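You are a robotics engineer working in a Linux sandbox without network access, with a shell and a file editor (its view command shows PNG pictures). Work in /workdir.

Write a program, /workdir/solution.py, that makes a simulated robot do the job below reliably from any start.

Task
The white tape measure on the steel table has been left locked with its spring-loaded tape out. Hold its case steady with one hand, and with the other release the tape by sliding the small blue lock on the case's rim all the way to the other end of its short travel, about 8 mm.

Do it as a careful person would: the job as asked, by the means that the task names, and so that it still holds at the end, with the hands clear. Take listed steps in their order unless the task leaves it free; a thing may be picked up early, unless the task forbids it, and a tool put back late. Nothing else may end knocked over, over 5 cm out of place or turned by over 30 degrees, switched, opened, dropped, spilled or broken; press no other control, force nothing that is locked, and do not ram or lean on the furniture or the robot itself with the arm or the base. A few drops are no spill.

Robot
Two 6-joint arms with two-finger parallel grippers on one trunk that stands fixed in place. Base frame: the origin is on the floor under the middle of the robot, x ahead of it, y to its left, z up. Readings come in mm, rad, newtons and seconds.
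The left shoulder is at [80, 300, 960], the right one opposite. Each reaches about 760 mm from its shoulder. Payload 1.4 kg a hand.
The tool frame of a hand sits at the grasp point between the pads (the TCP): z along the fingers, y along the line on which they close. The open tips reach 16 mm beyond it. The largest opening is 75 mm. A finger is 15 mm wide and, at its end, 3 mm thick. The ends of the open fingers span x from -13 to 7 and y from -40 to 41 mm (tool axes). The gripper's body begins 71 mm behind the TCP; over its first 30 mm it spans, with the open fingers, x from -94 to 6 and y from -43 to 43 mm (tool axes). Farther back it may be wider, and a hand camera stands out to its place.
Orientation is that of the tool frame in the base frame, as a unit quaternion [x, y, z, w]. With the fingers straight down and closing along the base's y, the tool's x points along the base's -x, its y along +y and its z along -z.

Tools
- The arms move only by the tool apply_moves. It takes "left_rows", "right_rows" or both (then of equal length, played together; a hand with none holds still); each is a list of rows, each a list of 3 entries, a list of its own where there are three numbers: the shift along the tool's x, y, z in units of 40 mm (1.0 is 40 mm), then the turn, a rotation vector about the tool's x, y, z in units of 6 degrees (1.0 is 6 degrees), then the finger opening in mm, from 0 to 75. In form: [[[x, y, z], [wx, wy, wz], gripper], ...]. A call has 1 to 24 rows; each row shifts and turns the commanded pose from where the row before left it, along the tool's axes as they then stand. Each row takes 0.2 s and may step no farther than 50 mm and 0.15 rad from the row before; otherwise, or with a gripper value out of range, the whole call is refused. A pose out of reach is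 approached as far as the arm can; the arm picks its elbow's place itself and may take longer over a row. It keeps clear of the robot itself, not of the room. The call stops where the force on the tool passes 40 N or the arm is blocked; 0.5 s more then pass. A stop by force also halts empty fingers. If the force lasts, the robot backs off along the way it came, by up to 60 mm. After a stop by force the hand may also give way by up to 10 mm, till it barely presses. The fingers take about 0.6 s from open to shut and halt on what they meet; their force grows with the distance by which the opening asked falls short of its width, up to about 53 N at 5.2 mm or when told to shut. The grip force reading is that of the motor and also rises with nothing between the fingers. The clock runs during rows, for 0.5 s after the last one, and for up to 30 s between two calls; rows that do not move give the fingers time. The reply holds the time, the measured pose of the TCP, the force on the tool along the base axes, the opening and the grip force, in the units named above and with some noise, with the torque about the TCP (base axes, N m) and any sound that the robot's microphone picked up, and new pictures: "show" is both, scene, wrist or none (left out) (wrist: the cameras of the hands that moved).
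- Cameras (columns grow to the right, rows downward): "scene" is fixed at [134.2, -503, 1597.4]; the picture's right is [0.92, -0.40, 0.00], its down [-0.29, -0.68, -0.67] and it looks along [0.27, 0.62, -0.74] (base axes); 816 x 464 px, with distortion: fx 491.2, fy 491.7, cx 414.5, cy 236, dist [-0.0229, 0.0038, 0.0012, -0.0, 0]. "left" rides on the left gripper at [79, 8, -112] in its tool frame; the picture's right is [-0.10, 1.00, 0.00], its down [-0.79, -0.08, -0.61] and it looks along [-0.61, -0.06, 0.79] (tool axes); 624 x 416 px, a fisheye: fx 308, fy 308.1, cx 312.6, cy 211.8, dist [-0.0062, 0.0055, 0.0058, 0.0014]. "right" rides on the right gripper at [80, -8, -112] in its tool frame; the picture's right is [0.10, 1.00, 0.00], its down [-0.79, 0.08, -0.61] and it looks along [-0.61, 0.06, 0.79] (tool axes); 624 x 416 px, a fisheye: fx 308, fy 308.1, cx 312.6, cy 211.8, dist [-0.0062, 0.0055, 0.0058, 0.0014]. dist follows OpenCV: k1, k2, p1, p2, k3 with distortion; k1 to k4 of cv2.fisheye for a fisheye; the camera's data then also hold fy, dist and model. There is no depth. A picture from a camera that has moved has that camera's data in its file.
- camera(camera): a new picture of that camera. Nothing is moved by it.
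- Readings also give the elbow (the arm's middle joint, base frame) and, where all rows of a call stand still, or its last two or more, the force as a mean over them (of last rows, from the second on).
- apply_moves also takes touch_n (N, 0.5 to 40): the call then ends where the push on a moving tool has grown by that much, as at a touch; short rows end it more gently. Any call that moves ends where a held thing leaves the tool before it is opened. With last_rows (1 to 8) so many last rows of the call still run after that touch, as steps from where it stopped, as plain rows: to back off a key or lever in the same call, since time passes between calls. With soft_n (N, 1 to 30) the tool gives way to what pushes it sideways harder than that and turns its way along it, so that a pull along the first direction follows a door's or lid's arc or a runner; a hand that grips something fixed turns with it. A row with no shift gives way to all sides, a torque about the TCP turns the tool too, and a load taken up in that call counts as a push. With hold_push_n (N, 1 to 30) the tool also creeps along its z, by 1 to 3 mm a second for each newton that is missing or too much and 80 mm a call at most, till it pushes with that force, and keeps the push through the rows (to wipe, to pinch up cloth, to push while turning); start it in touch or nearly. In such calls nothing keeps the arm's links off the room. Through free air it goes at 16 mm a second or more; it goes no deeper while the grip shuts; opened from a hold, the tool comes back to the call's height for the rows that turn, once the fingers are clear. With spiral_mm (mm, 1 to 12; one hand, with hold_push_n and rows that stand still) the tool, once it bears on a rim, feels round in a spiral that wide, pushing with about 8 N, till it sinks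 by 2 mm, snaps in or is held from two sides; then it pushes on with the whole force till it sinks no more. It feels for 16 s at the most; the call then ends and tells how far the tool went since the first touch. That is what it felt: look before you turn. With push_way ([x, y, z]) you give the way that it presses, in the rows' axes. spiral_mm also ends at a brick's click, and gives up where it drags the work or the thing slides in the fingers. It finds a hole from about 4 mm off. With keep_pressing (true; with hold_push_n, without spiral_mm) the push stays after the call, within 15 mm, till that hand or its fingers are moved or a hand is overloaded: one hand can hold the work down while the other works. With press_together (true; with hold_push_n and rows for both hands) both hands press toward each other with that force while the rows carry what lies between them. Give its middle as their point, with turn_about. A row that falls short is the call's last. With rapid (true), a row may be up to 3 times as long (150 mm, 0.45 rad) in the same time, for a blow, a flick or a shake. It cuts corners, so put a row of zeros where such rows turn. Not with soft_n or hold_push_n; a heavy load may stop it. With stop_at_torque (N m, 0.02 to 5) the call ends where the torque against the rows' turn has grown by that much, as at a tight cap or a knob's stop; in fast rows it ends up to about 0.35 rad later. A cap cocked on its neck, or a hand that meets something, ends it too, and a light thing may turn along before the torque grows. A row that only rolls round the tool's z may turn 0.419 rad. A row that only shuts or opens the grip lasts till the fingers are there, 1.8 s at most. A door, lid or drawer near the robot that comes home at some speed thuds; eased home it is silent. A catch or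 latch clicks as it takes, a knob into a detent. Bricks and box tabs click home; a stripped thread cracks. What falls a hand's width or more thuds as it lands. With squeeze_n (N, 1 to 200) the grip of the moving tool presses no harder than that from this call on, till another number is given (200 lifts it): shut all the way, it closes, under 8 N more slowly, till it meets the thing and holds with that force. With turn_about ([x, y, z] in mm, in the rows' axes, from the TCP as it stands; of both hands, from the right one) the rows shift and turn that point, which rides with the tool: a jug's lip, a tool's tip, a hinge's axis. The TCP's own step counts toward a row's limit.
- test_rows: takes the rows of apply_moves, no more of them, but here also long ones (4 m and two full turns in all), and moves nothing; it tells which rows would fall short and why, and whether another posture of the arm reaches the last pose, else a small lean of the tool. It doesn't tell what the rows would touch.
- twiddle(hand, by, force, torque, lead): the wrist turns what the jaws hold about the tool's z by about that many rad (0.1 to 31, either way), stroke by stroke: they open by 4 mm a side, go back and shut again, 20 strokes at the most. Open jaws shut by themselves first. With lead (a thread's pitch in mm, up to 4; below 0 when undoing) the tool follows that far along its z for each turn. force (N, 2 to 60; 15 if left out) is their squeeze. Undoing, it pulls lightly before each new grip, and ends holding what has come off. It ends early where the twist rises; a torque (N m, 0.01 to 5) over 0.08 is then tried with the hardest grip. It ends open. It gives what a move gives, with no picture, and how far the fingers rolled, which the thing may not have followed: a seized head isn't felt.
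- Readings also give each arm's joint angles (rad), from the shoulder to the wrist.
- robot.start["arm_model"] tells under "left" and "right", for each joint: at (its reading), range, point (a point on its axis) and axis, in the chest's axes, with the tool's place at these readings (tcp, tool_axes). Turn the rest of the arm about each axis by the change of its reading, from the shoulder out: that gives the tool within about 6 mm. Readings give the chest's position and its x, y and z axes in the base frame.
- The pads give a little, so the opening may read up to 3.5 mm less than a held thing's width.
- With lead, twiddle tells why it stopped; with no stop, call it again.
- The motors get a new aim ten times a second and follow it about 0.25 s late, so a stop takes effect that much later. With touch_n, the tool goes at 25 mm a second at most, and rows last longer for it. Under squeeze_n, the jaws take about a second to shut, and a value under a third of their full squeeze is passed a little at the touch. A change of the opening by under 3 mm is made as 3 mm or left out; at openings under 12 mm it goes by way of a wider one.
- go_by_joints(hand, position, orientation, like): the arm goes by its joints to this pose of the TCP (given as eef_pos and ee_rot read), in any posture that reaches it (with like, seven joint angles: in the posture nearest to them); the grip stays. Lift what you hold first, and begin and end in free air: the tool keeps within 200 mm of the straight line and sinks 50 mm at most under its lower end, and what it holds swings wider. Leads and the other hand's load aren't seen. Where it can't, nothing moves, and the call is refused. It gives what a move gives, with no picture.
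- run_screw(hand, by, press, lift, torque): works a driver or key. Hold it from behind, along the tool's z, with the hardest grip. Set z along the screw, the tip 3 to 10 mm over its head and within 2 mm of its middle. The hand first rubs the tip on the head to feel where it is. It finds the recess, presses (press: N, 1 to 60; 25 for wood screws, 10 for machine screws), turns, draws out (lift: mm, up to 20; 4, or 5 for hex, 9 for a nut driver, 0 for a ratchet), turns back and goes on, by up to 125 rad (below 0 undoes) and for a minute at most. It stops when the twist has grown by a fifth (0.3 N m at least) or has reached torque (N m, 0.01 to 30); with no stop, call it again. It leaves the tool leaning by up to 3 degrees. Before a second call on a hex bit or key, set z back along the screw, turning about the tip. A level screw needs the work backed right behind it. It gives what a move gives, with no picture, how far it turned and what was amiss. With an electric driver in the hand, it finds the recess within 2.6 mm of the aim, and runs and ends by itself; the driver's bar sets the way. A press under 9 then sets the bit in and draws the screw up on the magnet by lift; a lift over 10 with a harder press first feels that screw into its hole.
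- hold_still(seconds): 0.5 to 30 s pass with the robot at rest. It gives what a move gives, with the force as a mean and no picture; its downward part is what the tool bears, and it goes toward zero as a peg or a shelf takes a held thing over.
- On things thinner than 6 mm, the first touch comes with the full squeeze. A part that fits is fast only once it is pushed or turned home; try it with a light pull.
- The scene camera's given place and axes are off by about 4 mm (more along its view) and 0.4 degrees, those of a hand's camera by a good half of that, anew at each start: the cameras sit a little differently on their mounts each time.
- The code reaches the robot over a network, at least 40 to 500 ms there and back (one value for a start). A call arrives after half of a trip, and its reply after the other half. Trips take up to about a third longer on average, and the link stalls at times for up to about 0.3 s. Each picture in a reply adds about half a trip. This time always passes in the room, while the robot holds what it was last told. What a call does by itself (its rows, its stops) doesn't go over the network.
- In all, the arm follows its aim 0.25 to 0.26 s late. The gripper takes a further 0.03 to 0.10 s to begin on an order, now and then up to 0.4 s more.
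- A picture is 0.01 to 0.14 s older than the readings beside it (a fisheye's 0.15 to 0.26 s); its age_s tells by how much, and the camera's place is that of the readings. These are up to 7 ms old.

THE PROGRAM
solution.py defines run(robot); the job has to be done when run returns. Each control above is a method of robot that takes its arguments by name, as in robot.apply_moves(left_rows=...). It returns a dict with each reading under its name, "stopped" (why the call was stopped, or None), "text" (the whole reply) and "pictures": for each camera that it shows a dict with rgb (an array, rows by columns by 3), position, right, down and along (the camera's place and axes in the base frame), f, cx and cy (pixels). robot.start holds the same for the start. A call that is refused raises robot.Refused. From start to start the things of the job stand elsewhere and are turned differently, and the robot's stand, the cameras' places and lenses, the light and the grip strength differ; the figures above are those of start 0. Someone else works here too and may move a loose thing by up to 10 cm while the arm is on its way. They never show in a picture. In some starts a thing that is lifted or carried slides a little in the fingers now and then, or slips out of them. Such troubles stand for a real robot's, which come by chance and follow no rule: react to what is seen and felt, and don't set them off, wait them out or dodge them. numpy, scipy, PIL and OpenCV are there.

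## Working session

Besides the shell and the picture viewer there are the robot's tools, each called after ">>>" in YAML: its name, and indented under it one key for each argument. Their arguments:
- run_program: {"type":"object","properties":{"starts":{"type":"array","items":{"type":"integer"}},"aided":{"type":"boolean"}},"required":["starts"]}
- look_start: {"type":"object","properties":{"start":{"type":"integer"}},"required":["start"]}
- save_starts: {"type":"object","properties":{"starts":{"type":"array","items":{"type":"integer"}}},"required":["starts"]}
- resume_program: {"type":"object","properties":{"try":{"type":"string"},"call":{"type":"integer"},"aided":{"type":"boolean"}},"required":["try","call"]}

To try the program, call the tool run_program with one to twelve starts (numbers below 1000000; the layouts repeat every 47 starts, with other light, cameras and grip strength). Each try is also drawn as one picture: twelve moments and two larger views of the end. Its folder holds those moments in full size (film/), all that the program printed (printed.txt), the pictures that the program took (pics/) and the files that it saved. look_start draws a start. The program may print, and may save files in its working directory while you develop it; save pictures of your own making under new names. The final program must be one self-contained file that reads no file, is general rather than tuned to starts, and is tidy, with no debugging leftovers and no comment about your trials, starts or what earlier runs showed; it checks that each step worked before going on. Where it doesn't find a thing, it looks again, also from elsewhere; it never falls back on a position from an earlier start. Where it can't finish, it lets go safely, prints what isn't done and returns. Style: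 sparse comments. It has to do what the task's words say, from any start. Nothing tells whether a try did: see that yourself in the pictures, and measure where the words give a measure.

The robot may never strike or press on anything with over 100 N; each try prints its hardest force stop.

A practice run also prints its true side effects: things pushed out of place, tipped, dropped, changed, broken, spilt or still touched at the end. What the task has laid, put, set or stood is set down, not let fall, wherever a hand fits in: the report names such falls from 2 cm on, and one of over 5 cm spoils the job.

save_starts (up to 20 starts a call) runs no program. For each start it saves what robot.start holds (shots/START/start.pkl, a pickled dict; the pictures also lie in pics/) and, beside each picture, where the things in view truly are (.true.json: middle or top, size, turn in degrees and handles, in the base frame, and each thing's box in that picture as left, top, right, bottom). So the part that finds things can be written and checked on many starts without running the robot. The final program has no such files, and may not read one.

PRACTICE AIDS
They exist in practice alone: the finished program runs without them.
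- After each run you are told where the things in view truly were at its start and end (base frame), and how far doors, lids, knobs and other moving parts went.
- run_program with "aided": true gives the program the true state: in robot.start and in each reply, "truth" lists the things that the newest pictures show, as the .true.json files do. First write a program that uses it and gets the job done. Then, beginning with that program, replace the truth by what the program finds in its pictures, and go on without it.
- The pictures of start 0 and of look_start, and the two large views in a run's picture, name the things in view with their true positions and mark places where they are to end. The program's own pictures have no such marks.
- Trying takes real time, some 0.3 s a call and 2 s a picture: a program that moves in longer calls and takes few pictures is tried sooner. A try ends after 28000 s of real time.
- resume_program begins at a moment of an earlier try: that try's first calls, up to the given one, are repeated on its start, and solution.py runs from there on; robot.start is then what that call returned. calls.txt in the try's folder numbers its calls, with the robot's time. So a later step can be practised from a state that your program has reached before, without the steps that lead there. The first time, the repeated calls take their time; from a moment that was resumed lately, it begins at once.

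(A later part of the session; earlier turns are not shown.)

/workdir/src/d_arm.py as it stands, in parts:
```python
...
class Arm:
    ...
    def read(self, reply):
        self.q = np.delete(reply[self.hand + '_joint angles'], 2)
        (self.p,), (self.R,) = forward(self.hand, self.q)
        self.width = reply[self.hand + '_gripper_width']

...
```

```bash
cd /workdir && cat t14.py; python3 - <<'E'
import pickle, numpy as np
np.set_printoptions(precision=1, suppress=True, linewidth=220)
M=pickle.load(open('runs/016_start28/moves.pkl','rb'))
for i,(h,q0,c0,q,c,q1,n) in enumerate(M):
    if h=='left': print(i,n,'want',(q-q0)*1e3,'cmd-q',(c-q)*1e3,'miss',(q1-q)*1e3,'lag',(c-q1)*1e3, 'q', q[:4].round(2).tolist())
E
```

```text
import pickle,glob,sys,numpy as np
np.set_printoptions(precision=1,suppress=True,linewidth=220,formatter={'float':lambda x:'%5.1f'%x})
for d,h in (('runs/015_start5','right'),('runs/015_start25','left'),('runs/015_start28','right')):
    print(d,h,' wanted step | lag before | cmd step | lag after | miss   (mrad)')
    for x in pickle.load(open(d+'/moves.pkl','rb')):
        if x[0]!=h: continue
        _,q0,c0,goal,cmd,res,n=x
        c=lambda v:np.clip(v*1e3,-99,99)[:5]
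        print(c(goal-q0),c(c0-q0),c(cmd-res),c(res-goal),n)
0 7 want [   0.  -283.6    0.     0.     0.     0. ] cmd-q [ -0. -12.  -0.   0.   0.  -0.] miss [ 2.  -1.4  6.   0.   0.   1. ] lag [ -2.  -10.6  -6.    0.    0.   -1. ] q [0.0, 0.18, 1.63, 1.04]
2 7 want [  272.3   767.3 -1007.4    16.6  -398.3   829.6] cmd-q [ 3.  12.4 -8.   6.  -5.   3. ] miss [-0.3 -2.3  0.4 11.4  5.3 -3.6] lag [  3.3  14.7  -8.4  -5.4 -10.3   6.6] q [0.28, 0.95, 0.62, 1.06]
3 7 want [-274.  -763.6 1003.   -28.   393.  -827. ] cmd-q [ -2.9 -10.2   7.9  -9.4   3.4  -1.9] miss [ 4.   0.6  0.  -3.   0.   3. ] lag [ -6.9 -10.9   7.9  -6.4   3.4  -4.9] q [0.0, 0.18, 1.63, 1.04]
9 7 want [ 219.7  688.7 -765.7 -171.9 -600.3  963.2] cmd-q [ 2.  14.1 -8.4 -7.  -9.2  5. ] miss [  0.3   8.3 -16.3   2.9  -0.7   0.8] lag [ 1.7  5.7  7.9 -9.9 -8.5  4.2] q [0.23, 0.87, 0.87, 0.87]
10 7 want [   4.2  158.5 -340.9  290.7   30.4   -5.7] cmd-q [-2.2  7.4  1.2 -3.1  3.6 -0.1] miss [ -2.2 -10.5  15.9 -11.7  -2.4  -0.3] lag [ -0.1  17.9 -14.7   8.5   6.    0.2] q [0.23, 1.04, 0.51, 1.16]
11 0 want [   9.3  203.8 -284.8  165.9   31.5   -1.4] cmd-q [ 1.8 15.8 64.8  6.2  5.5 -0.1] miss [ -2.3 -11.8  89.8 -11.9 -10.5   3.4] lag [  4.1  27.6 -25.   18.2  16.   -3.6] q [0.24, 1.23, 0.24, 1.32]
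12 0 want [  2.1  13.  -89.8  19.9  22.8  -3. ] cmd-q [ 3.6 25.3 64.8 15.8 13.  -4.6] miss [ -2.1 -43.  148.8 -54.9 -15.8   5. ] lag [  5.7  68.3 -84.   70.7  28.9  -9.6] q [0.24, 1.23, 0.24, 1.32]
13 0 want [   0.9   43.2 -148.8   55.7   18.7   -3.7] cmd-q [ 0.2 28.9 64.8 19.4 19.6 -8. ] miss [ -0.9  -8.2  77.8 -12.7 -16.7   1.7] lag [  1.1  37.  -13.   32.1  36.4  -9.7] q [0.24, 1.23, 0.24, 1.32]
14 0 want [  1.5   8.2 -77.8  15.1  20.5  -4.6] cmd-q [ 0.2 35.4 64.8 29.  26.2 -8.9] miss [ -1.5  -3.2  70.8 -11.1 -20.5   4.6] lag [  1.7  38.6  -6.   40.1  46.7 -13.5] q [0.24, 1.23, 0.24, 1.33]
15 0 want [   0.  -130.9    0.     0.     0.     0. ] cmd-q [ 0.2  6.5 -3.9 26.1 24.3 -6.3] miss [ -2.  -23.1  58.   -6.   21.   -5. ] lag [  2.2  29.6 -61.9  32.1   3.3  -1.3] q [0.24, 1.1, 0.31, 1.32]
17 7 want [-229.  -885.6 1235.  -255.   520.  -958. ] cmd-q [-4.9 16.1 -8.1 25.5 23.2 -3.4] miss [ -2.   28.6 -15.   25.   16.    3. ] lag [ -2.9 -12.6   6.9   0.5   7.2  -6.4] q [0.0, 0.18, 1.63, 1.04]
19 7 want [ 277.1  737.2 -989.2   -8.6 -414.3  829.7] cmd-q [ 5.9 37.9 -9.3 26.1  8.6  0.9] miss [ 1.9 12.8 10.2 18.6 19.3 -5.7] lag [  4.   25.1 -19.5   7.5 -10.6   6.6] q [0.28, 0.95, 0.62, 1.06]
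20 7 want [-276.  -778.6  993.   -35.   379.  -825. ] cmd-q [-3.8  2.9 -1.6 15.9 10.  -4.1] miss [ 0.  10.6 -8.  16.   9.   1. ] lag [-3.8 -7.8  6.4 -0.1  1.  -5.1] q [0.0, 0.18, 1.63, 1.04]
26 7 want [ 221.   682.9 -769.  -186.1 -607.1  963.9] cmd-q [  4.4  25.1 -15.1   9.3  -3.7   5.1] miss [-1.   8.1 -1.  12.1  8.1  0.1] lag [  5.4  17.1 -14.   -2.8 -11.7   5. ] q [0.23, 0.88, 0.85, 0.87]
27 7 want [ -0.2 -17.8  19.9 -21.8  -7.9   0.3] cmd-q [ 0.8 -8.1  5.1  2.7 -4.8  0.1] miss [ 0.2 13.8 -3.9  3.8  2.9 -0.3] lag [  0.6 -21.8   9.   -1.1  -7.7   0.4] q [0.22, 0.87, 0.87, 0.87]
28 0 want [ -3.2  99.7 -95.4  56.1  -8.1   1.6] cmd-q [ -3.6  15.1 -13.1  21.  -10.1   5. ] miss [ -1.8   7.3 -14.6  18.9  -4.9   3.4] lag [-1.8  7.8  1.5  2.1 -5.2  1.6] q [0.22, 0.98, 0.77, 0.93]
29 0 want [ -4.1  49.8 -21.8   9.3   6.7  -6.4] cmd-q [-2.1  9.2 -3.5 11.4  1.9 -5.9] miss [  2.1  11.2 -28.2  27.7  -4.7  -5.6] lag [ -4.2  -2.   24.7 -16.3   6.6  -0.3] q [0.22, 1.04, 0.74, 0.95]
30 0 want [ -2.   17.6  11.9 -16.4   8.    6.6] cmd-q [-3.8  0.3 15.4 -6.6  5.7  4. ] miss [-0.   1.4  0.1  5.4  1.   0.4] lag [ -3.8  -1.1  15.3 -12.    4.6   3.6] q [0.22, 1.07, 0.72, 0.96]
31 0 want [  0.7 -32.5  68.5 -48.6  -0.9   2. ] cmd-q [  0.7 -23.6  15.3 -10.9  -0.1   3.7] miss [  1.3  -5.5  15.5 -10.4  -1.1   5. ] lag [ -0.6 -18.1  -0.2  -0.5   1.   -1.3] q [0.22, 1.04, 0.79, 0.92]
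32 0 want [  -0.5   44.4 -114.5   81.4    9.6    1.3] cmd-q [ 0.7  0.8  1.7  3.3  4.8 -1.7] miss [  0.5 -17.4  22.5 -13.4  -4.6  -3.3] lag [  0.2  18.3 -20.8  16.7   9.5   1.6] q [0.21, 0.99, 0.83, 0.92]
33 0 want [  1.3 -19.8 -50.4  27.5   1.    6.2] cmd-q [  0.7 -15.6  -7.9  12.9   2.4  -0.3] miss [  2.7   8.8 -14.6  21.5   5.   -2.2] lag [ -2.  -24.4   6.7  -8.6  -2.6   1.9] q [0.21, 0.96, 0.8, 0.93]
34 0 want [   0.  -129.9    0.     0.     0.     0. ] cmd-q [ -3.3 -22.6   4.1   0.4  -3.7  -0.5] miss [ -2.   10.9 -13.   10.   -1.    0. ] lag [ -1.3 -33.5  17.1  -9.6  -2.7  -0.5] q [0.21, 0.83, 0.8, 0.95]
36 7 want [-206.  -655.6  843.    82.   567.  -951. ] cmd-q [ -5.9 -31.3  13.1  -4.4  -0.4  -2.4] miss [ -3.  -20.4   9.   -7.   -4.    1. ] lag [ -2.9 -11.    4.1   2.6   3.6  -3.4] q [0.0, 0.18, 1.63, 1.04]
38 7 want [  567.9   525.6  -697.2   181.9   108.2 -1820.6] cmd-q [ 0.3  8.1  3.3  1.2  2.8 -3.2] miss [-4.9  1.4  5.2 -3.9 -1.2  2.6] lag [ 5.2  6.8 -1.8  5.1  4.  -5.8] q [0.57, 0.69, 0.94, 1.22]
39 7 want [-560.  -503.6  679.  -171.  -103.  1817. ] cmd-q [ -2.  -22.1   6.6  -4.8  -5.5   0.3] miss [ -2.  -13.4   6.   -5.   -4.   -2. ] lag [-0.  -8.8  0.6  0.2 -1.5  2.3] q [0.0, 0.18, 1.63, 1.04]
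```

```bash
cd /workdir && cat runs/016_start5/printed.txt | cut -c1-240
```

```text
0 22s r choose ok 139 56 case [618.5 249.4 898.9] -148.8 tilt [ 0.6 -3. ] tip [18.7 45.9 65. ] F [-1.  1.  0.] L None | [621.0, 244.0] -149.0 lock 8.0
1 35s l choose ok 79 33 case [623.9 246.4 895.5] -147.9 tilt [-2.9 -0.8] tip [-15.3  23.8  83.4] F [ 8. -2. -1.] L None | [621.0, 244.0] -149.0 lock 8.0
    hold left {'room': 31.9, 'cost': 1.99, 'p': [-7.99, 10.36, 35.45], 'q': [-0.15, 1.04, 0.79, 0.87, 0.82, 1.29], 'foot': [-6.0, 3.0, 16.0], 'strength': 8.49, 'point': [-10.0, 18.0, 20.0], 'opening': 0.0} z [ 0.02  0.74 -0.67] x [0.74 0.44
    slide right {'cost': 1.62, 'p': [41.97, 42.79, 8.11], 'q': [0.74, 1.19, 0.79, 0.07, 1.85, 1.66], 'way': [1.0, -0.04, 0.0], 'strength': 21.81, 'lean': 0.43, 'opening': 0.0, 'point': [27.88, 44.89, 0.81]} z [-0.88  0.13 -0.46] x [-0.09 -0
      
2 40s l hold ok 87 36 case [624.3 245.1 896. ] -148.1 tilt [-2.9 -0.8] tip [-11.3  22.6  88.4] F [-1.  1. -0.] L None | [621.0, 244.0] -149.0 lock 8.0
3 44s l hold ok 80 56 case [623.5 244.8 892.5] -148.5 tilt [-3.5 -0.9] tip [-11.1  22.5  57.5] F [ 5. -3.  1.] L None | [621.0, 244.0] -149.0 lock 8.0
4 46s l hold ok 65 43 case [622.  244.5 892.8] -148.3 tilt [-4.  -0.9] tip [-10.5  22.5  33.9] F [-2.  1.  1.] L None | [621.0, 244.0] -149.0 lock 8.0
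5 48s l hold ok 59 29 case [621.8 244.4 893.7] -148.3 tilt [-4.4 -0.8] tip [-8.1 21.5 24.9] F [-6.  3. -0.] L None | [621.0, 244.0] -149.0 lock 8.0
6 51s l hold ok 61 34 case [621.3 244.9 891.7] -148.2 tilt [-4.2 -1. ] tip [-8.5 22.8 24.1] F [-1.  1.  4.] L None | [621.0, 244.0] -149.0 lock 8.0
       press=[ 0.  0. -4.] miss=[-0.8  0.7 -0.6] lag=24.2
7 54s l hold ok 69 32 case [619.6 247.  888.1] -147.8 tilt [-2.7 -1.7] tip [-7.2 21.9 22.9] F [ 4. -1.  9.] L None | [621.0, 244.0] -149.0 lock 8.0
       press=[  0.   0. -10.] miss=[ 0.4 -0.2 -1.8] lag=63.4
8 57s l hold ok 70 32 case [619.7 248.3 887.2] -147.8 tilt [-2.1 -2.3] tip [-6.9 21.5 22.4] F [-3.  1. 14.] L None | [621.0, 244.0] -149.0 lock 8.0
       press=[  0.    0.  -15.2] miss=[ 0.7 -0.7 -2.3] lag=103.0
9 65s r bring ok 94 31 case [619.1 249.6 897.7] -148.9 tilt [ 0.6 -2.9] tip [25.  42.  74.8] F [5. 1. 2.] L None | [621.0, 244.0] -149.0 lock 8.0
    slide right {'cost': 1.56, 'p': [41.95, 42.83, 8.1], 'q': [0.74, 1.2, 0.79, 0.07, 1.85, 1.66], 'way': [1.0, -0.04, 0.0], 'strength': 21.8, 'lean': 0.43, 'opening': 0.0, 'point': [27.87, 44.89, 0.8]} z [-0.88  0.13 -0.46] x [-0.09 -0.99 
       room=31.8
10 68s r bring ok 98 34 case [619.  249.8 898.4] -148.8 tilt [ 0.5 -2.9] tip [23.3 40.3 80.9] F [1. 1. 1.] L None | [621.0, 244.0] -149.0 lock 8.0
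11 72s r bring ok 92 40 case [621.9 245.3 896.9] -149.0 tilt [ 0.7 -3.1] tip [31.8 42.7 31.3] F [11.  2.  2.] L None | [621.0, 244.0] -149.0 lock 8.0
12 74s r bring ok 104 41 case [622.1 244.4 897.7] -149.0 tilt [ 0.8 -3.4] tip [32.5 43.5 13.2] F [1. 1. 2.] L None | [621.0, 244.0] -149.0 lock 8.0
13 76s r bring ok 101 38 case [622.3 244.1 898.2] -148.9 tilt [ 0.7 -3.4] tip [33.9 47.3  0.4] F [ 1. -0.  2.] L None | [621.0, 244.0] -149.0 lock 8.0
14 78s r bring ok 95 38 case [620.  246.4 897.8] -148.5 tilt [ 0.6 -3.3] tip [30.4 46.3  0.5] F [8. 2. 1.] L None | [621.0, 244.0] -149.0 lock 8.0
15 80s r slide ok 101 41 case [619.8 246.5 897.6] -148.7 tilt [ 0.6 -3.3] tip [27.4 44.9  0.1] F [11.  2.  0.] L None | [621.0, 244.0] -149.0 lock 8.0
       force=0 gone=0.4 left=None off=[-0.4 -0.  -0.7] brace=None shift=[-0.3  0.2 -0.2] lag=7.7
16 82s r slide ok 100 37 case [619.7 246.5 898.2] -148.5 tilt [ 0.6 -3.3] tip [27.2 44.7  0.4] F [ 9.  1. -0.] L None | [621.0, 244.0] -149.0 lock 8.0
       force=0 gone=0.7 left=None off=[-0.7 -0.2 -0.4] brace=None shift=[-0.3  0.1  0.4] lag=2.5
17 84s r slide ok 107 42 case [621.5 245.1 899. ] -149.0 tilt [ 0.6 -3.5] tip [26.9 43.8 -2. ] F [10.  2.  1.] L None | [621.0, 244.0] -149.0 lock 8.0
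       force=0.8 gone=1.0 left=None off=[-1.  -1.1 -2.8] brace=None shift=[ 1.4 -1.3  1.2] lag=4.0
18 85s r slide ok 104 33 case [621.5 245.  898.9] -149.0 tilt [ 0.6 -3.4] tip [26.7 42.5 -2. ] F [12.  3.  1.] L None | [621.0, 244.0] -149.0 lock 7.9
       force=1.6 gone=1.0 left=None off=[-1.1 -2.4 -2.8] brace=None shift=[ 1.5 -1.4  1.1] lag=6.2
19 88s r slide ok 107 31 case [622.8 243.8 897.8] -149.0 tilt [ 0.6 -3.3] tip [26.8 42.4 -1.9] F [4. 1. 1.] L None | [621.0, 244.0] -149.0 lock 7.9
       force=2.4 gone=1.0 left=None off=[-1.1 -2.4 -2.7] brace=[  0.95   0.24 -15.14] shift=[ 2.8 -2.6  0. ] lag=9.4
20 91s r slide ok 90 26 case [622.5 243.6 897.7] -149.1 tilt [ 0.8 -3.2] tip [26.5 42.6 -3.3] F [8. 1. 0.] L None | [621.0, 244.0] -149.0 lock 7.8
       force=3.2 gone=1.3 left=None off=[-1.4 -2.3 -4.1] brace=[  1.49   0.37 -15.09] shift=[ 2.5 -2.8 -0.1] lag=13.8
21 94s r slide ok 87 22 case [623.8 242.8 898.9] -149.1 tilt [ 0.6 -3.3] tip [26.4 42.6 -2.8] F [10.  2.  0.] L None | [621.0, 244.0] -149.0 lock 7.7
       force=4.0 gone=1.4 left=None off=[-1.5 -2.3 -3.6] brace=[  2.04   0.51 -15.02] shift=[ 3.7 -3.6  1.1] lag=18.6
22 97s r slide ok 100 30 case [625.1 244.1 899.4] -148.0 tilt [ 0.4 -3.4] tip [26.5 42.6  2.3] F [ 5. -0. -0.] L None | [622.0, 245.0] -148.0 lock 7.5
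       force=4.8 gone=1.2 left=None off=[-1.3 -2.3  1.5] brace=[  2.58   0.64 -14.95] shift=[ 5.1 -2.3  1.6] lag=15.4
23 100s r slide ok 92 30 case [625.1 245.2 899.4] -147.2 tilt [ 0.6 -3.5] tip [26.3 42.7  3.7] F [14.  1.  2.] L None | [623.0, 246.0] -147.0 lock 7.4
       force=5.6 gone=1.5 left=None off=[-1.6 -2.1  2.9] brace=[  3.12   0.78 -14.85] shift=[ 5.1 -1.2  1.6] lag=17.5
24 103s r slide ok 76 27 case [623.6 249.4 899.1] -144.9 tilt [ 0.5 -3.6] tip [18.9 43.9 25. ] F [9. 0. 1.] L None | [624.0, 247.0] -145.0 lock 7.3
       force=6.4 gone=8.9 left=None off=[-8.9 -0.9 24.2] brace=[  3.66   0.92 -14.75] shift=[3.6 3.  1.3] lag=3.6
Setback: the fingers slipped off the lock.
25 143s l check ok 163 48 case [630.7 240.  898.2] -144.6 tilt [-4.6  1.1] tip [63.8 29.9 61.9] F [-0. -1. -0.] L 8.0 | [624.0, 247.0] -145.0 lock 7.3
Setback: the lock is 8 mm short of its stop.
26 170s r choose ok 123 49 case [621.3 250.7 896.1] -145.4 tilt [ 0.4 -2.3] tip [18.2 43.8 65.7] F [3. 0. 1.] L 7.25 | [624.0, 247.0] -145.0 lock 7.3
27 182s l choose ok 118 55 case [625.1 249.7 894.2] -144.7 tilt [-3.1 -0.7] tip [-22.4  23.1  80.1] F [ 7. -3.  1.] L None | [624.0, 247.0] -145.0 lock 7.3
    hold left {'room': 23.99, 'cost': 1.75, 'p': [-16.93, 8.09, 33.31], 'q': [-0.17, 1.0, 0.91, 0.64, 0.78, 0.99], 'foot': [-6.0, 3.0, 16.0], 'strength': 8.94, 'point': [-22.0, 18.0, 20.0], 'opening': 0.0} z [-0.02  0.8  -0.6 ] x [0.95 0.19
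    slide right {'cost': 3.25, 'p': [40.81, 48.86, 5.24], 'q': [0.74, 1.27, 0.61, 0.18, 1.38, -1.49], 'way': [0.96, 0.28, 0.0], 'strength': 15.82, 'lean': 0.0, 'opening': 0.0, 'point': [27.62, 44.29, -2.57]} z [-0.82 -0.29 -0.49] x [-0.25  
      
28 188s l hold ok 129 57 case [626.4 249.5 896.3] -144.9 tilt [-3.1 -0.4] tip [-20.7  22.2  87.3] F [-8.  2. -1.] L None | [624.0, 247.0] -145.0 lock 7.3
29 192s l hold ok 134 57 case [624.4 249.1 893.6] -144.8 tilt [-3.3 -0.5] tip [-23.6  24.3  58.9] F [13. -4. -0.] L None | [624.0, 247.0] -145.0 lock 7.3
30 194s l hold ok 140 56 case [623.3 249.2 892.9] -144.7 tilt [-3.6 -0.8] tip [-20.2  22.3  36. ] F [ 3. -2.  1.] L None | [624.0, 247.0] -145.0 lock 7.3
31 196s l hold ok 118 54 case [623.1 249.  893.8] -144.6 tilt [-3.8 -0.7] tip [-19.1  21.7  29.3] F [-3.  2.  0.] L None | [624.0, 247.0] -145.0 lock 7.3
32 199s l hold ok 112 39 case [622.2 248.9 891.6] -144.6 tilt [-3.5 -0.8] tip [-17.5  20.3  22.4] F [ 4. -2.  3.] L None | [624.0, 247.0] -145.0 lock 7.3
       press=[ 0.  0. -4.] miss=[-0.3 -0.6 -1.2] lag=23.6
33 202s l hold ok 117 40 case [622.6 249.9 888.5] -144.4 tilt [-3.3 -1.2] tip [-17.4  20.3  22.3] F [-1.  1.  8.] L None | [624.0, 247.0] -145.0 lock 7.3
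       press=[  0.   0. -10.] miss=[-0.2 -0.6 -1.4] lag=66.8
34 206s l hold ok 113 37 case [622.3 250.5 885.8] -144.3 tilt [-2.9 -1.4] tip [-17.5  20.3  22.2] F [ 2.  0. 14.] L None | [624.0, 247.0] -145.0 lock 7.3
       press=[  0.    0.  -14.8] miss=[-0.3 -0.6 -1.5] lag=102.7
35 214s r bring ok 116 35 case [622.  250.6 896.6] -145.0 tilt [ 0.6 -2.1] tip [24.  40.2 66.9] F [4. 1. 0.] L 7.5 | [624.0, 247.0] -145.0 lock 7.3
    slide right {'cost': 3.85, 'p': [39.89, 51.21, 7.86], 'q': [0.68, 1.27, 0.64, 0.17, 1.18, -1.72], 'way': [0.88, 0.47, 0.0], 'strength': 13.25, 'lean': 0.49, 'opening': 0.0, 'point': [27.54, 44.4, 0.31]} z [-0.77 -0.43 -0.47] x [-0.47  0
       room=42.5
36 217s r bring ok 110 37 case [625.6 246.6 897.5] -145.4 tilt [ 0.5 -1.9] tip [24.  37.8 63.2] F [-8. -1. -0.] L 7.5 | [624.0, 247.0] -145.0 lock 7.3
37 220s r bring ok 78 20 case [625.2 246.5 897.6] -146.0 tilt [ 0.5 -1.9] tip [30.  48.8 32.5] F [-9. -1. -2.] L 7.0 | [624.0, 247.0] -145.0 lock 7.3
38 223s r bring ok 78 31 case [622.8 247.2 896.6] -143.8 tilt [ 1.1 -1.8] tip [32.3 49.3 14.8] F [-3. -0.  2.] L 8.25 | [624.0, 247.0] -145.0 lock 7.3
39 225s r bring ok 76 28 case [625.7 244.4 896.3] -143.9 tilt [ 1.1 -2. ] tip [33.5 46.9 -1.9] F [9. 0. 1.] L 8.5 | [624.0, 247.0] -145.0 lock 7.3
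40 227s r bring ok 77 32 case [625.6 244.9 896.5] -144.4 tilt [ 1.1 -2. ] tip [32.2 50.4  2.3] F [4. 0. 0.] L 8.25 | [624.0, 247.0] -145.0 lock 7.3
41 229s r bring ok 69 29 case [622.2 248.3 896. ] -143.7 tilt [ 1.1 -1.9] tip [29.3 51.2  2.5] F [1. 1. 2.] L None | [624.0, 247.0] -145.0 lock 7.3
42 231s r bring ok 73 28 case [623.1 248.  896.4] -144.8 tilt [ 1.1 -2.2] tip [30.8 45.8 -3.7] F [8. 1. 1.] L 7.5 | [624.0, 247.0] -145.0 lock 7.3
43 233s r bring ok 75 28 case [623.7 247.6 897.2] -145.0 tilt [ 0.9 -2.4] tip [31.2 45.3 -6.2] F [-2. -1. -2.] L 7.75 | [624.0, 247.0] -145.0 lock 7.3
44 235s r bring ok 74 29 case [624.  246.9 896.9] -144.2 tilt [ 1.1 -2. ] tip [30.6 45.4  1.7] F [-4. -0. -2.] L 8.0 | [624.0, 247.0] -145.0 lock 7.2
45 237s r slide ok 77 33 case [624.2 245.5 894.4] -143.8 tilt [ 1.3 -1.8] tip [24.2 43.  11.3] F [14. -0.  2.] L 8.25 | [624.0, 247.0] -145.0 lock 7.2
       force=0 gone=4.1 left=8.25 off=[-3.3 -1.4 11. ] brace=None shift=[ 0.2 -1.4 -2.5] lag=15.0
Setback: the fingers slipped off the lock.
46 276s l check ok 162 49 case [630.9 240.2 898. ] -144.8 tilt [-4.5  1. ] tip [58.4 28.6 61.4] F [ 4. -6. -2.] L 7.75 | [624.0, 247.0] -145.0 lock 7.2
Setback: the lock is 8 mm short of its stop.
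Not done: the lock isn't known to be at the other end.
mount left [([-0.4, 1.0, 6.0], 0.9), ([-0.6, 1.0, 6.2], 0.93), ([-0.5, 1.0, 6.2], 0.96), ([-0.5, 1.0, 6.2], 0.97), ([-0.6, 1.0, 6.2], 0.92), ([-0.5, 1.0, 6.2], 0.99), ([-0.6, 1.0, 6.2], 0.93), ([-0.4, 1.0, 6.2], 0.92), ([-0.4, 1.0, 6.1], 0.
mount right [([-0.6, 0.9, 1.7], 0.97), ([-0.2, 1.1, 1.4], 0.74), ([-0.6, 0.9, 1.7], 0.99), ([-0.3, 1.0, 1.5], 0.86), ([-0.2, 1.1, 1.5], 0.75), ([-0.6, 1.0, 1.6], 0.83), ([-0.3, 1.1, 1.4], 0.79)]
```

```bash
cd /workdir && for r in 009_start15 013_start0 015_start25 015_start5 015_start28 015_start2; do echo == $r; grep -A1 -E ' slide (ok|FAIL)' runs/$r/printed.txt | grep -v '^--' | python3 -c "
import sys,re
L=sys.stdin.read().split('\n')
o=[]
for a,b in zip(L,L[1:]):
    m=re.match(r'\d+ (\d+)s .*F \[(.*?)\].*lock ([-\d.]+)',a); f=re.search(r'force=([-\d.]+)',b)
    if m and f: o.append('%ss f%s F%s L%s'%(m[1],f[1],m[2].split()[0],m[3]))
print(' | '.join(o))
"; done; cat shots/0/*scene*.true.json shots/0/pics/*scene*.true.json 2>/dev/null | head -60; python3 -c "import mujoco" ; grep -E "lag=|stopped" runs/016_start7/printed.txt | cut -c1-150; grep "hold [lr]" runs/016_start7/printed.txt | cut -c1-300
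```

```text
== 009_start15

== 013_start0
76s f1 F1. L8.0 | 79s f2 F4. L7.9 | 82s f3 F3. L7.9 | 84s f4 F4. L7.8 | 87s f5 F6. L6.2 | 90s f6 F4. L-0.0 | 92s f7 F9. L-0.0
== 015_start25
56s f1.0 F4. L8.0 | 57s f2.0 F5. L8.0 | 59s f3.0 F5. L7.9 | 61s f4.0 F3. L6.5 | 64s f5.0 F8. L3.5 | 66s f6.0 F10. L-0.0 | 68s f7.0 F12. L-0.0
== 015_start5
165s f1.0 F11. L8.0 | 167s f2.0 F5. L8.0 | 170s f3.0 F13. L7.9 | 173s f4.0 F7. L7.8 | 176s f5.0 F13. L7.7 | 179s f6.0 F3. L7.5 | 182s f7.0 F5. L5.5 | 185s f8.0 F10. L5.5
== 015_start28

== 015_start2

{"time_s": 0.0, "things": [{"name": "second tape measure", "centre": [493.0, 166.0, 885.0], "size": [81.0, 77.0, 40.0], "yaw": 120.0, "tilt": 0, "foot_top_z": [865.0, 905.0], "box": [425, 176, 469, 221]}, {"name": "second tape lock slider", "centre": [450.0, 157.0, 885.0], "handles": [[447.0, 156.0, 885.0]], "moves": "slides", "axis": [-0.5, 0.87, 0.0], "now": 8.0, "shut_open": [0.0, 8.0], "box": [424, 202, 434, 213]}, {"name": "second tape hook", "centre": [467.0, 281.0, 885.0], "handles": [[464.0, 302.0, 885.0]], "moves": "slides", "axis": [-0.5, 0.87, 0.0], "now": 90.5, "shut_open": [0.0, 275.0], "box": [409, 169, 427, 181]}, {"name": "second fourth tape length", "centre": [498.0, 222.0, 885.0], "moves": "slides", "axis": [-0.5, 0.87, 0.0], "now": 35.5, "shut_open": [0.0, 220.0], "box": [427, 174, 437, 184]}]}       press=[ 0.  0. -4.] miss=[ 0.  -0.7 -1.3] lag=53.9
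       press=[ 0.  0. -7.] miss=[-0.  -0.8 -1.4] lag=103.0
       press=[ 0.  0. -4.] miss=[-1.1  0.  -1.4] lag=55.4
  stopped: stopped in row 3 (right hand): the arm was blocked (hand on something outside); the commanded pose is now the measured one
  > stopped in row 3 (right hand): the arm was blocked (hand on something outside); the commanded pose is now the measured one
Setback: the right arm was held up: stopped in row 3 (right hand): the arm was blocked (hand on something outside); the commanded pose is now the meas
    hold right {'room': 12.9, 'cost': 8.23, 'p': [-1.43, -5.21, 27.52], 'q': [0.69, 1.22, 0.81, -0.13, 1.7, 1.56], 'foot': [6.3, -3.0, 16.0], 'strength': 3.2, 'point': [-10.0, 8.0, 20.0], 'opening': 0.0} z [-0.17  0.95 -0.27] x [-0.98 -0.19 -0.06]
    hold right {'room': 7.17, 'cost': 8.39, 'p': [12.5, -5.21, 27.61], 'q': [0.67, 1.19, 0.87, -0.16, 1.68, 1.56], 'foot': [6.3, -3.0, 16.0], 'strength': 2.88, 'point': [4.0, 8.0, 20.0], 'opening': 0.0} z [-0.17  0.95 -0.27] x [-0.98 -0.19 -0.06]
```

```bash
cd /workdir && cut -c1-200 runs/016_start7/printed.txt | head -40; cat sheet.py edges.py t8.py
```

```text
0 18s l choose ok 119 55 case [623.2 182.6 880.9] -66.8 tilt [3.2 0.5] tip [51.  55.1 75.7] F [0. 2. 0.] L None | [621.0, 186.0] -67.0 lock 8.0
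1 31s r choose ok 67 20 case [625.9 190.1 886.9] -68.9 tilt [3.  1.4] tip [13.2  8.5 94.8] F [ 2. -9.  1.] L None | [621.0, 186.0] -67.0 lock 8.0
    hold right {'room': 12.9, 'cost': 8.23, 'p': [-1.43, -5.21, 27.52], 'q': [0.69, 1.22, 0.81, -0.13, 1.7, 1.56], 'foot': [6.3, -3.0, 16.0], 'strength': 3.2, 'point': [-10.0, 8.0, 20.0], 'opening': 0
    slide left {'cost': 7.34, 'p': [36.58, 47.59, 10.67], 'q': [0.02, 1.12, 0.79, 0.43, 0.96, 0.7], 'way': [0.43, -0.06, 0.9], 'strength': 4.91, 'lean': 0.0, 'opening': 0.0, 'point': [48.93, 52.86, 1.
      
2 36s r hold ok 85 12 case [625.4 192.1 887.9] -68.1 tilt [3.4 0.2] tip [-4.8  7.  94.1] F [-2.  6.  1.] L None | [621.0, 186.0] -67.0 lock 8.0
3 39s r hold ok 69 1 case [625.2 189.2 890.7] -66.6 tilt [ 5.1 -0.7] tip [-9.1  9.2 48.3] F [ 1. -3.  2.] L None | [621.0, 186.0] -67.0 lock 8.0
4 41s r hold ok 71 4 case [622.4 186.5 894. ] -67.4 tilt [ 2.8 -1.1] tip [-5.9 14.6 31.7] F [ 3. -5.  1.] L None | [621.0, 186.0] -67.0 lock 8.0
5 43s r hold ok 105 22 case [615.6 189.4 901.3] -67.1 tilt [-0.9 -2.5] tip [-0.6 16.8 21.9] F [-2.  6. -2.] L None | [621.0, 186.0] -67.0 lock 8.0
6 45s r hold ok 99 15 case [615.7 189.3 902.1] -67.1 tilt [-1.1 -2.7] tip [-3.2 10.8 22.6] F [-1.  6. -3.] L None | [621.0, 186.0] -67.0 lock 8.0
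7 47s r hold ok 109 22 case [615.1 189.6 902.1] -67.1 tilt [-1.  -2.7] tip [-4.3 11.3 27.6] F [-2.  7. -2.] L None | [621.0, 186.0] -67.0 lock 8.0
8 51s r hold ok 89 16 case [614.6 188.6 898. ] -67.2 tilt [-0.7 -2.2] tip [-4.1  9.3 21.9] F [0. 1. 3.] L None | [621.0, 186.0] -67.0 lock 8.0
       press=[ 0.  0. -4.] miss=[ 0.  -0.7 -1.3] lag=53.9
9 54s r hold ok 92 14 case [614.8 188.2 896.3] -67.2 tilt [-0.6 -2.1] tip [-4.1  9.2 21.9] F [-2.  9.  5.] L None | [621.0, 186.0] -67.0 lock 8.0
       press=[ 0.  0. -7.] miss=[-0.  -0.8 -1.4] lag=103.0
10 59s l bring ok 61 21 case [622.9 181.6 881.7] -67.1 tilt [3.3 0.3] tip [48.4 54.  71.6] F [-3. -7. -1.] L None | [621.0, 186.0] -67.0 lock 8.0
    slide left {'cost': 11.49, 'p': [35.98, 46.45, 11.6], 'q': [-0.02, 1.17, 0.81, 0.3, 0.76, 0.87], 'way': [0.29, -0.11, 0.95], 'strength': 3.57, 'lean': 0.13, 'opening': 0.0, 'point': [49.95, 50.26,
       room=16.3
11 62s l bring ok 73 22 case [624.5 184.1 881.7] -66.8 tilt [3.4 0.4] tip [56.3 45.3 71.9] F [-1. -4. -0.] L None | [621.0, 186.0] -67.0 lock 8.0
12 65s l bring ok 85 22 case [625.8 184.6 881.3] -66.9 tilt [3.6 0.2] tip [52.7 50.5 47.7] F [ -2. -10.   1.] L None | [621.0, 186.0] -67.0 lock 8.0
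13 67s l bring ok 87 21 case [626.3 184.4 882.1] -66.8 tilt [3.6 0.1] tip [51.5 51.5 39.2] F [-1. -3.  1.] L None | [621.0, 186.0] -67.0 lock 8.0
14 69s l bring ok 83 22 case [627.2 184.5 882.2] -66.6 tilt [3.6 0.1] tip [51.8 52.6 24.1] F [ 0. -1.  2.] L None | [621.0, 186.0] -67.0 lock 8.0
15 71s l bring ok 92 19 case [627.7 184.2 882.6] -66.7 tilt [3.5 0.4] tip [52.7 54.7 14.6] F [-2. -4.  1.] L None | [621.0, 186.0] -67.0 lock 8.0
16 73s l bring ok 93 22 case [627.6 184.  882.2] -66.6 tilt [3.7 0.4] tip [53.  55.1 14.7] F [ -3. -10.  -1.] L None | [621.0, 186.0] -67.0 lock 8.0
17 75s l bring ok 93 21 case [627.4 184.1 883.1] -66.7 tilt [3.4 0.3] tip [52.6 54.2 14.8] F [ 2.  4. -0.] L None | [621.0, 186.0] -67.0 lock 8.0
18 77s l bring ok 90 20 case [627.2 184.1 882.8] -66.7 tilt [3.5 0.3] tip [52.3 53.9 14.9] F [2. 4. 2.] L None | [621.0, 186.0] -67.0 lock 8.0
19 78s l bring ok 92 19 case [626.5 184.1 881.8] -66.7 tilt [3.6 0.3] tip [52.2 53.8 15.1] F [4. 9. 2.] L None | [621.0, 186.0] -67.0 lock 8.0
20 80s l bring ok 94 21 case [626.8 184.2 881.8] -66.8 tilt [3.5 0.2] tip [51.9 53.8 15.3] F [2. 4. 2.] L None | [621.0, 186.0] -67.0 lock 8.0
21 82s l bring ok 90 21 case [626.5 184.1 881.3] -66.7 tilt [3.7 0.2] tip [51.9 53.7 15.4] F [1. 4. 4.] L None | [621.0, 186.0] -67.0 lock 8.0
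22 84s l bring ok 97 21 case [626.4 183.6 881.2] -66.9 tilt [3.7 0.3] tip [51.5 53.3 15.5] F [ 1. -1.  3.] L None | [621.0, 186.0] -67.0 lock 8.0
Setback: the left hand doesn't settle where it should.
23 121s l choose ok 138 56 case [623.3 182.1 881.5] -66.9 tilt [3.2 0.5] tip [47.8 51.6 61.9] F [-4. -7. -1.] L None | [621.0, 186.0] -67.0 lock 8.0
24 134s r choose ok 71 22 case [624.1 191.6 889.6] -68.4 tilt [2.6 1.2] tip [13.5  9.  91.9] F [-1.  3.  0.] L None | [620.0, 186.0] -67.0 lock 8.0
    hold right {'room': 7.17, 'cost': 8.39, 'p': [12.5, -5.21, 27.61], 'q': [0.67, 1.19, 0.87, -0.16, 1.68, 1.56], 'foot': [6.3, -3.0, 16.0], 'strength': 2.88, 'point': [4.0, 8.0, 20.0], 'opening': 0.
    slide left {'cost': 6.91, 'p': [42.69, 41.39, 6.91], 'q': [0.03, 1.22, 0.58, 0.65, 0.98, 0.9], 'way': [0.45, 0.03, 0.89], 'strength': 5.17, 'lean': 0.06, 'opening': 0.0, 'point': [54.46, 45.92, -2
      
25 138s r hold ok 65 17 case [624.6 190.9 887.7] -68.6 tilt [2.9 1.6] tip [ 9.7  7.3 96.9] F [ 0. -1.  1.] L None | [620.0, 186.0] -67.0 lock 8.0
26 142s r hold ok 64 12 case [620.  189.9 893.8] -68.1 tilt [2.5 0.2] tip [ 9.7 15.2 47.6] F [-0. -0.  1.] L None | [620.0, 186.0] -67.0 lock 8.0
27 144s r hold ok 63 15 case [620.4 186.9 898.6] -68.7 tilt [ 1.  -0.4] tip [ 8.3 12.5 28.3] F [-5. 16. -3.] L None | [620.0, 186.0] -67.0 lock 8.0
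28 146s r hold ok 145 43 case [615.4 189.6 902.7] -66.5 tilt [-0.9 -2.7] tip [13.6 15.3 33. ] F [-2.  8. -2.] L None | [620.0, 186.0] -67.0 lock 8.0
import pickle,sys
from PIL import Image, ImageDraw
for f in ('a_geo','b_vis'): exec(open(f'src/{f}.py').read())
def view_of(e):
    v=View(e['lens']); v.eye,v.axes=e['eye'],e['axes']; return v
if __name__=='__main__':
    L=pickle.load(open(f'runs/{sys.argv[1]}/log.pkl','rb')); ids=[int(a) for a in sys.argv[2:]]
    W=4 if len(ids)>4 else 2; S=1500//W if W==4 else 600
    im=Image.new('RGB',(W*S,S*((len(ids)+W-1)//W)))
        e=L[i]; v=view_of(e); p,R=e['fit']
        c=v.pixel(p+R@[5,25,5]); h=min(200,308*65/np.linalg.norm(v.eye-p))
        t=Image.fromarray(e['lens']['rgb']).transform((S,S),Image.EXTENT,(c[0]-h,c[1]-h,c[0]+h,c[1]+h),Image.BICUBIC)
        ImageDraw.Draw(t).text((4,4),f"{i} {e['hand']} {e['tag']}",fill=(255,0,0))
        im.paste(t,(k%W*S,k//W*S))
    im.save('view/sheet.png')
from sheet import *
L=pickle.load(open(f'runs/{sys.argv[1]}/log.pkl','rb')); ids=[int(a) for a in sys.argv[2:]]
S=750; im=Image.new('RGB',(2*S,S*((len(ids)+1)//2)))
    e=L[i]; v=view_of(e); p,R=e['fit']
    c=v.pixel(p+R@[0,5,10]); h=min(200,308*62/np.linalg.norm(v.eye-p))
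    t=Image.fromarray(e['lens']['rgb']).transform((S,S),Image.EXTENT,(c[0]-h+.5,c[1]-h+.5,c[0]+h+.5,c[1]+h+.5),Image.BICUBIC)
    d=ImageDraw.Draw(t); f=lambda uv:(uv-c+h)*S/2/h
    uv,n,kind,good=trace_edges(v,p,R,2); pts,_,_,_,shows=placed_edges(v,p,R); m=v.pixel(pts)
    for a,b,g,s,nn in zip(uv,m,good,shows,n):
        if not s: continue
        x,y=f(b); err=(a-b)@nn
        d.ellipse([x-2,y-2,x+2,y+2],fill=(0,255,0) if g and abs(err)<.9 else (255,160,0) if g else (255,0,0))
        if g: d.line([x,y,*f(b+nn*err*5)],fill=(255,255,0))
    lk=v.pixel(p+(LOCK_AT+grid((-1,1),(-1,1),(-1,1))*LOCK_HALF)@R.T)
    for q in lk: x,y=f(q); d.ellipse([x-2,y-2,x+2,y+2],fill=(0,255,255))
    d.text((4,4),f"{i} {e['hand']} {e['tag']}",fill=(255,0,0)); im.paste(t,(k%2*S,k//2*S))
im.save('view/sheet.png')
import pickle,time,sys
for f in ('a_geo','c_plan'): exec(open(f'src/{f}.py').read())
np.set_printoptions(precision=2,suppress=True,linewidth=200)
lay=pickle.load(open('lay.pkl','rb'))
q=np.array([[.3,.5,1.4,.6,1.2,.7]])
for h in SIDE: print(inverse(h,*forward(h,q))[0])
for s in [int(a) for a in sys.argv[1:]] or range(47):
    c,y=lay[s]; case=SimpleNamespace(p=c,R=rotz(np.radians(y))); t0=time.time()
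    r=plan(dict(left=case,right=case),[])
    if r[0] is None: print(s,'NONE'); continue
    H,S=r
    sp=lambda a: inverse(a.hand,*forward(a.hand,a.q))[1][0]
    print(s,'n%3d'%((y+90)%360),S.hand[0],'c %.1f'%S.cost,'way',S.way,'lean %.0f'%np.degrees(S.lean),'tip',S.point.round(),'z',S.R[:,2],'sp %.0f'%sp(S),'F %.1f'%S.strength,'| H c %.1f'%H.cost,H.opening,H.point[:2],'tilt %.0f'%np.degrees(np.arccos(-H.R[2,2])),'sp %.0f'%sp(H),'F %.1f N %.0f'%(H.strength,bearable(H.hand,H.q,H.foot,-UP)[0]),'room %.0f'%H.room,'%.1fs'%(time.time()-t0),flush=True)
```

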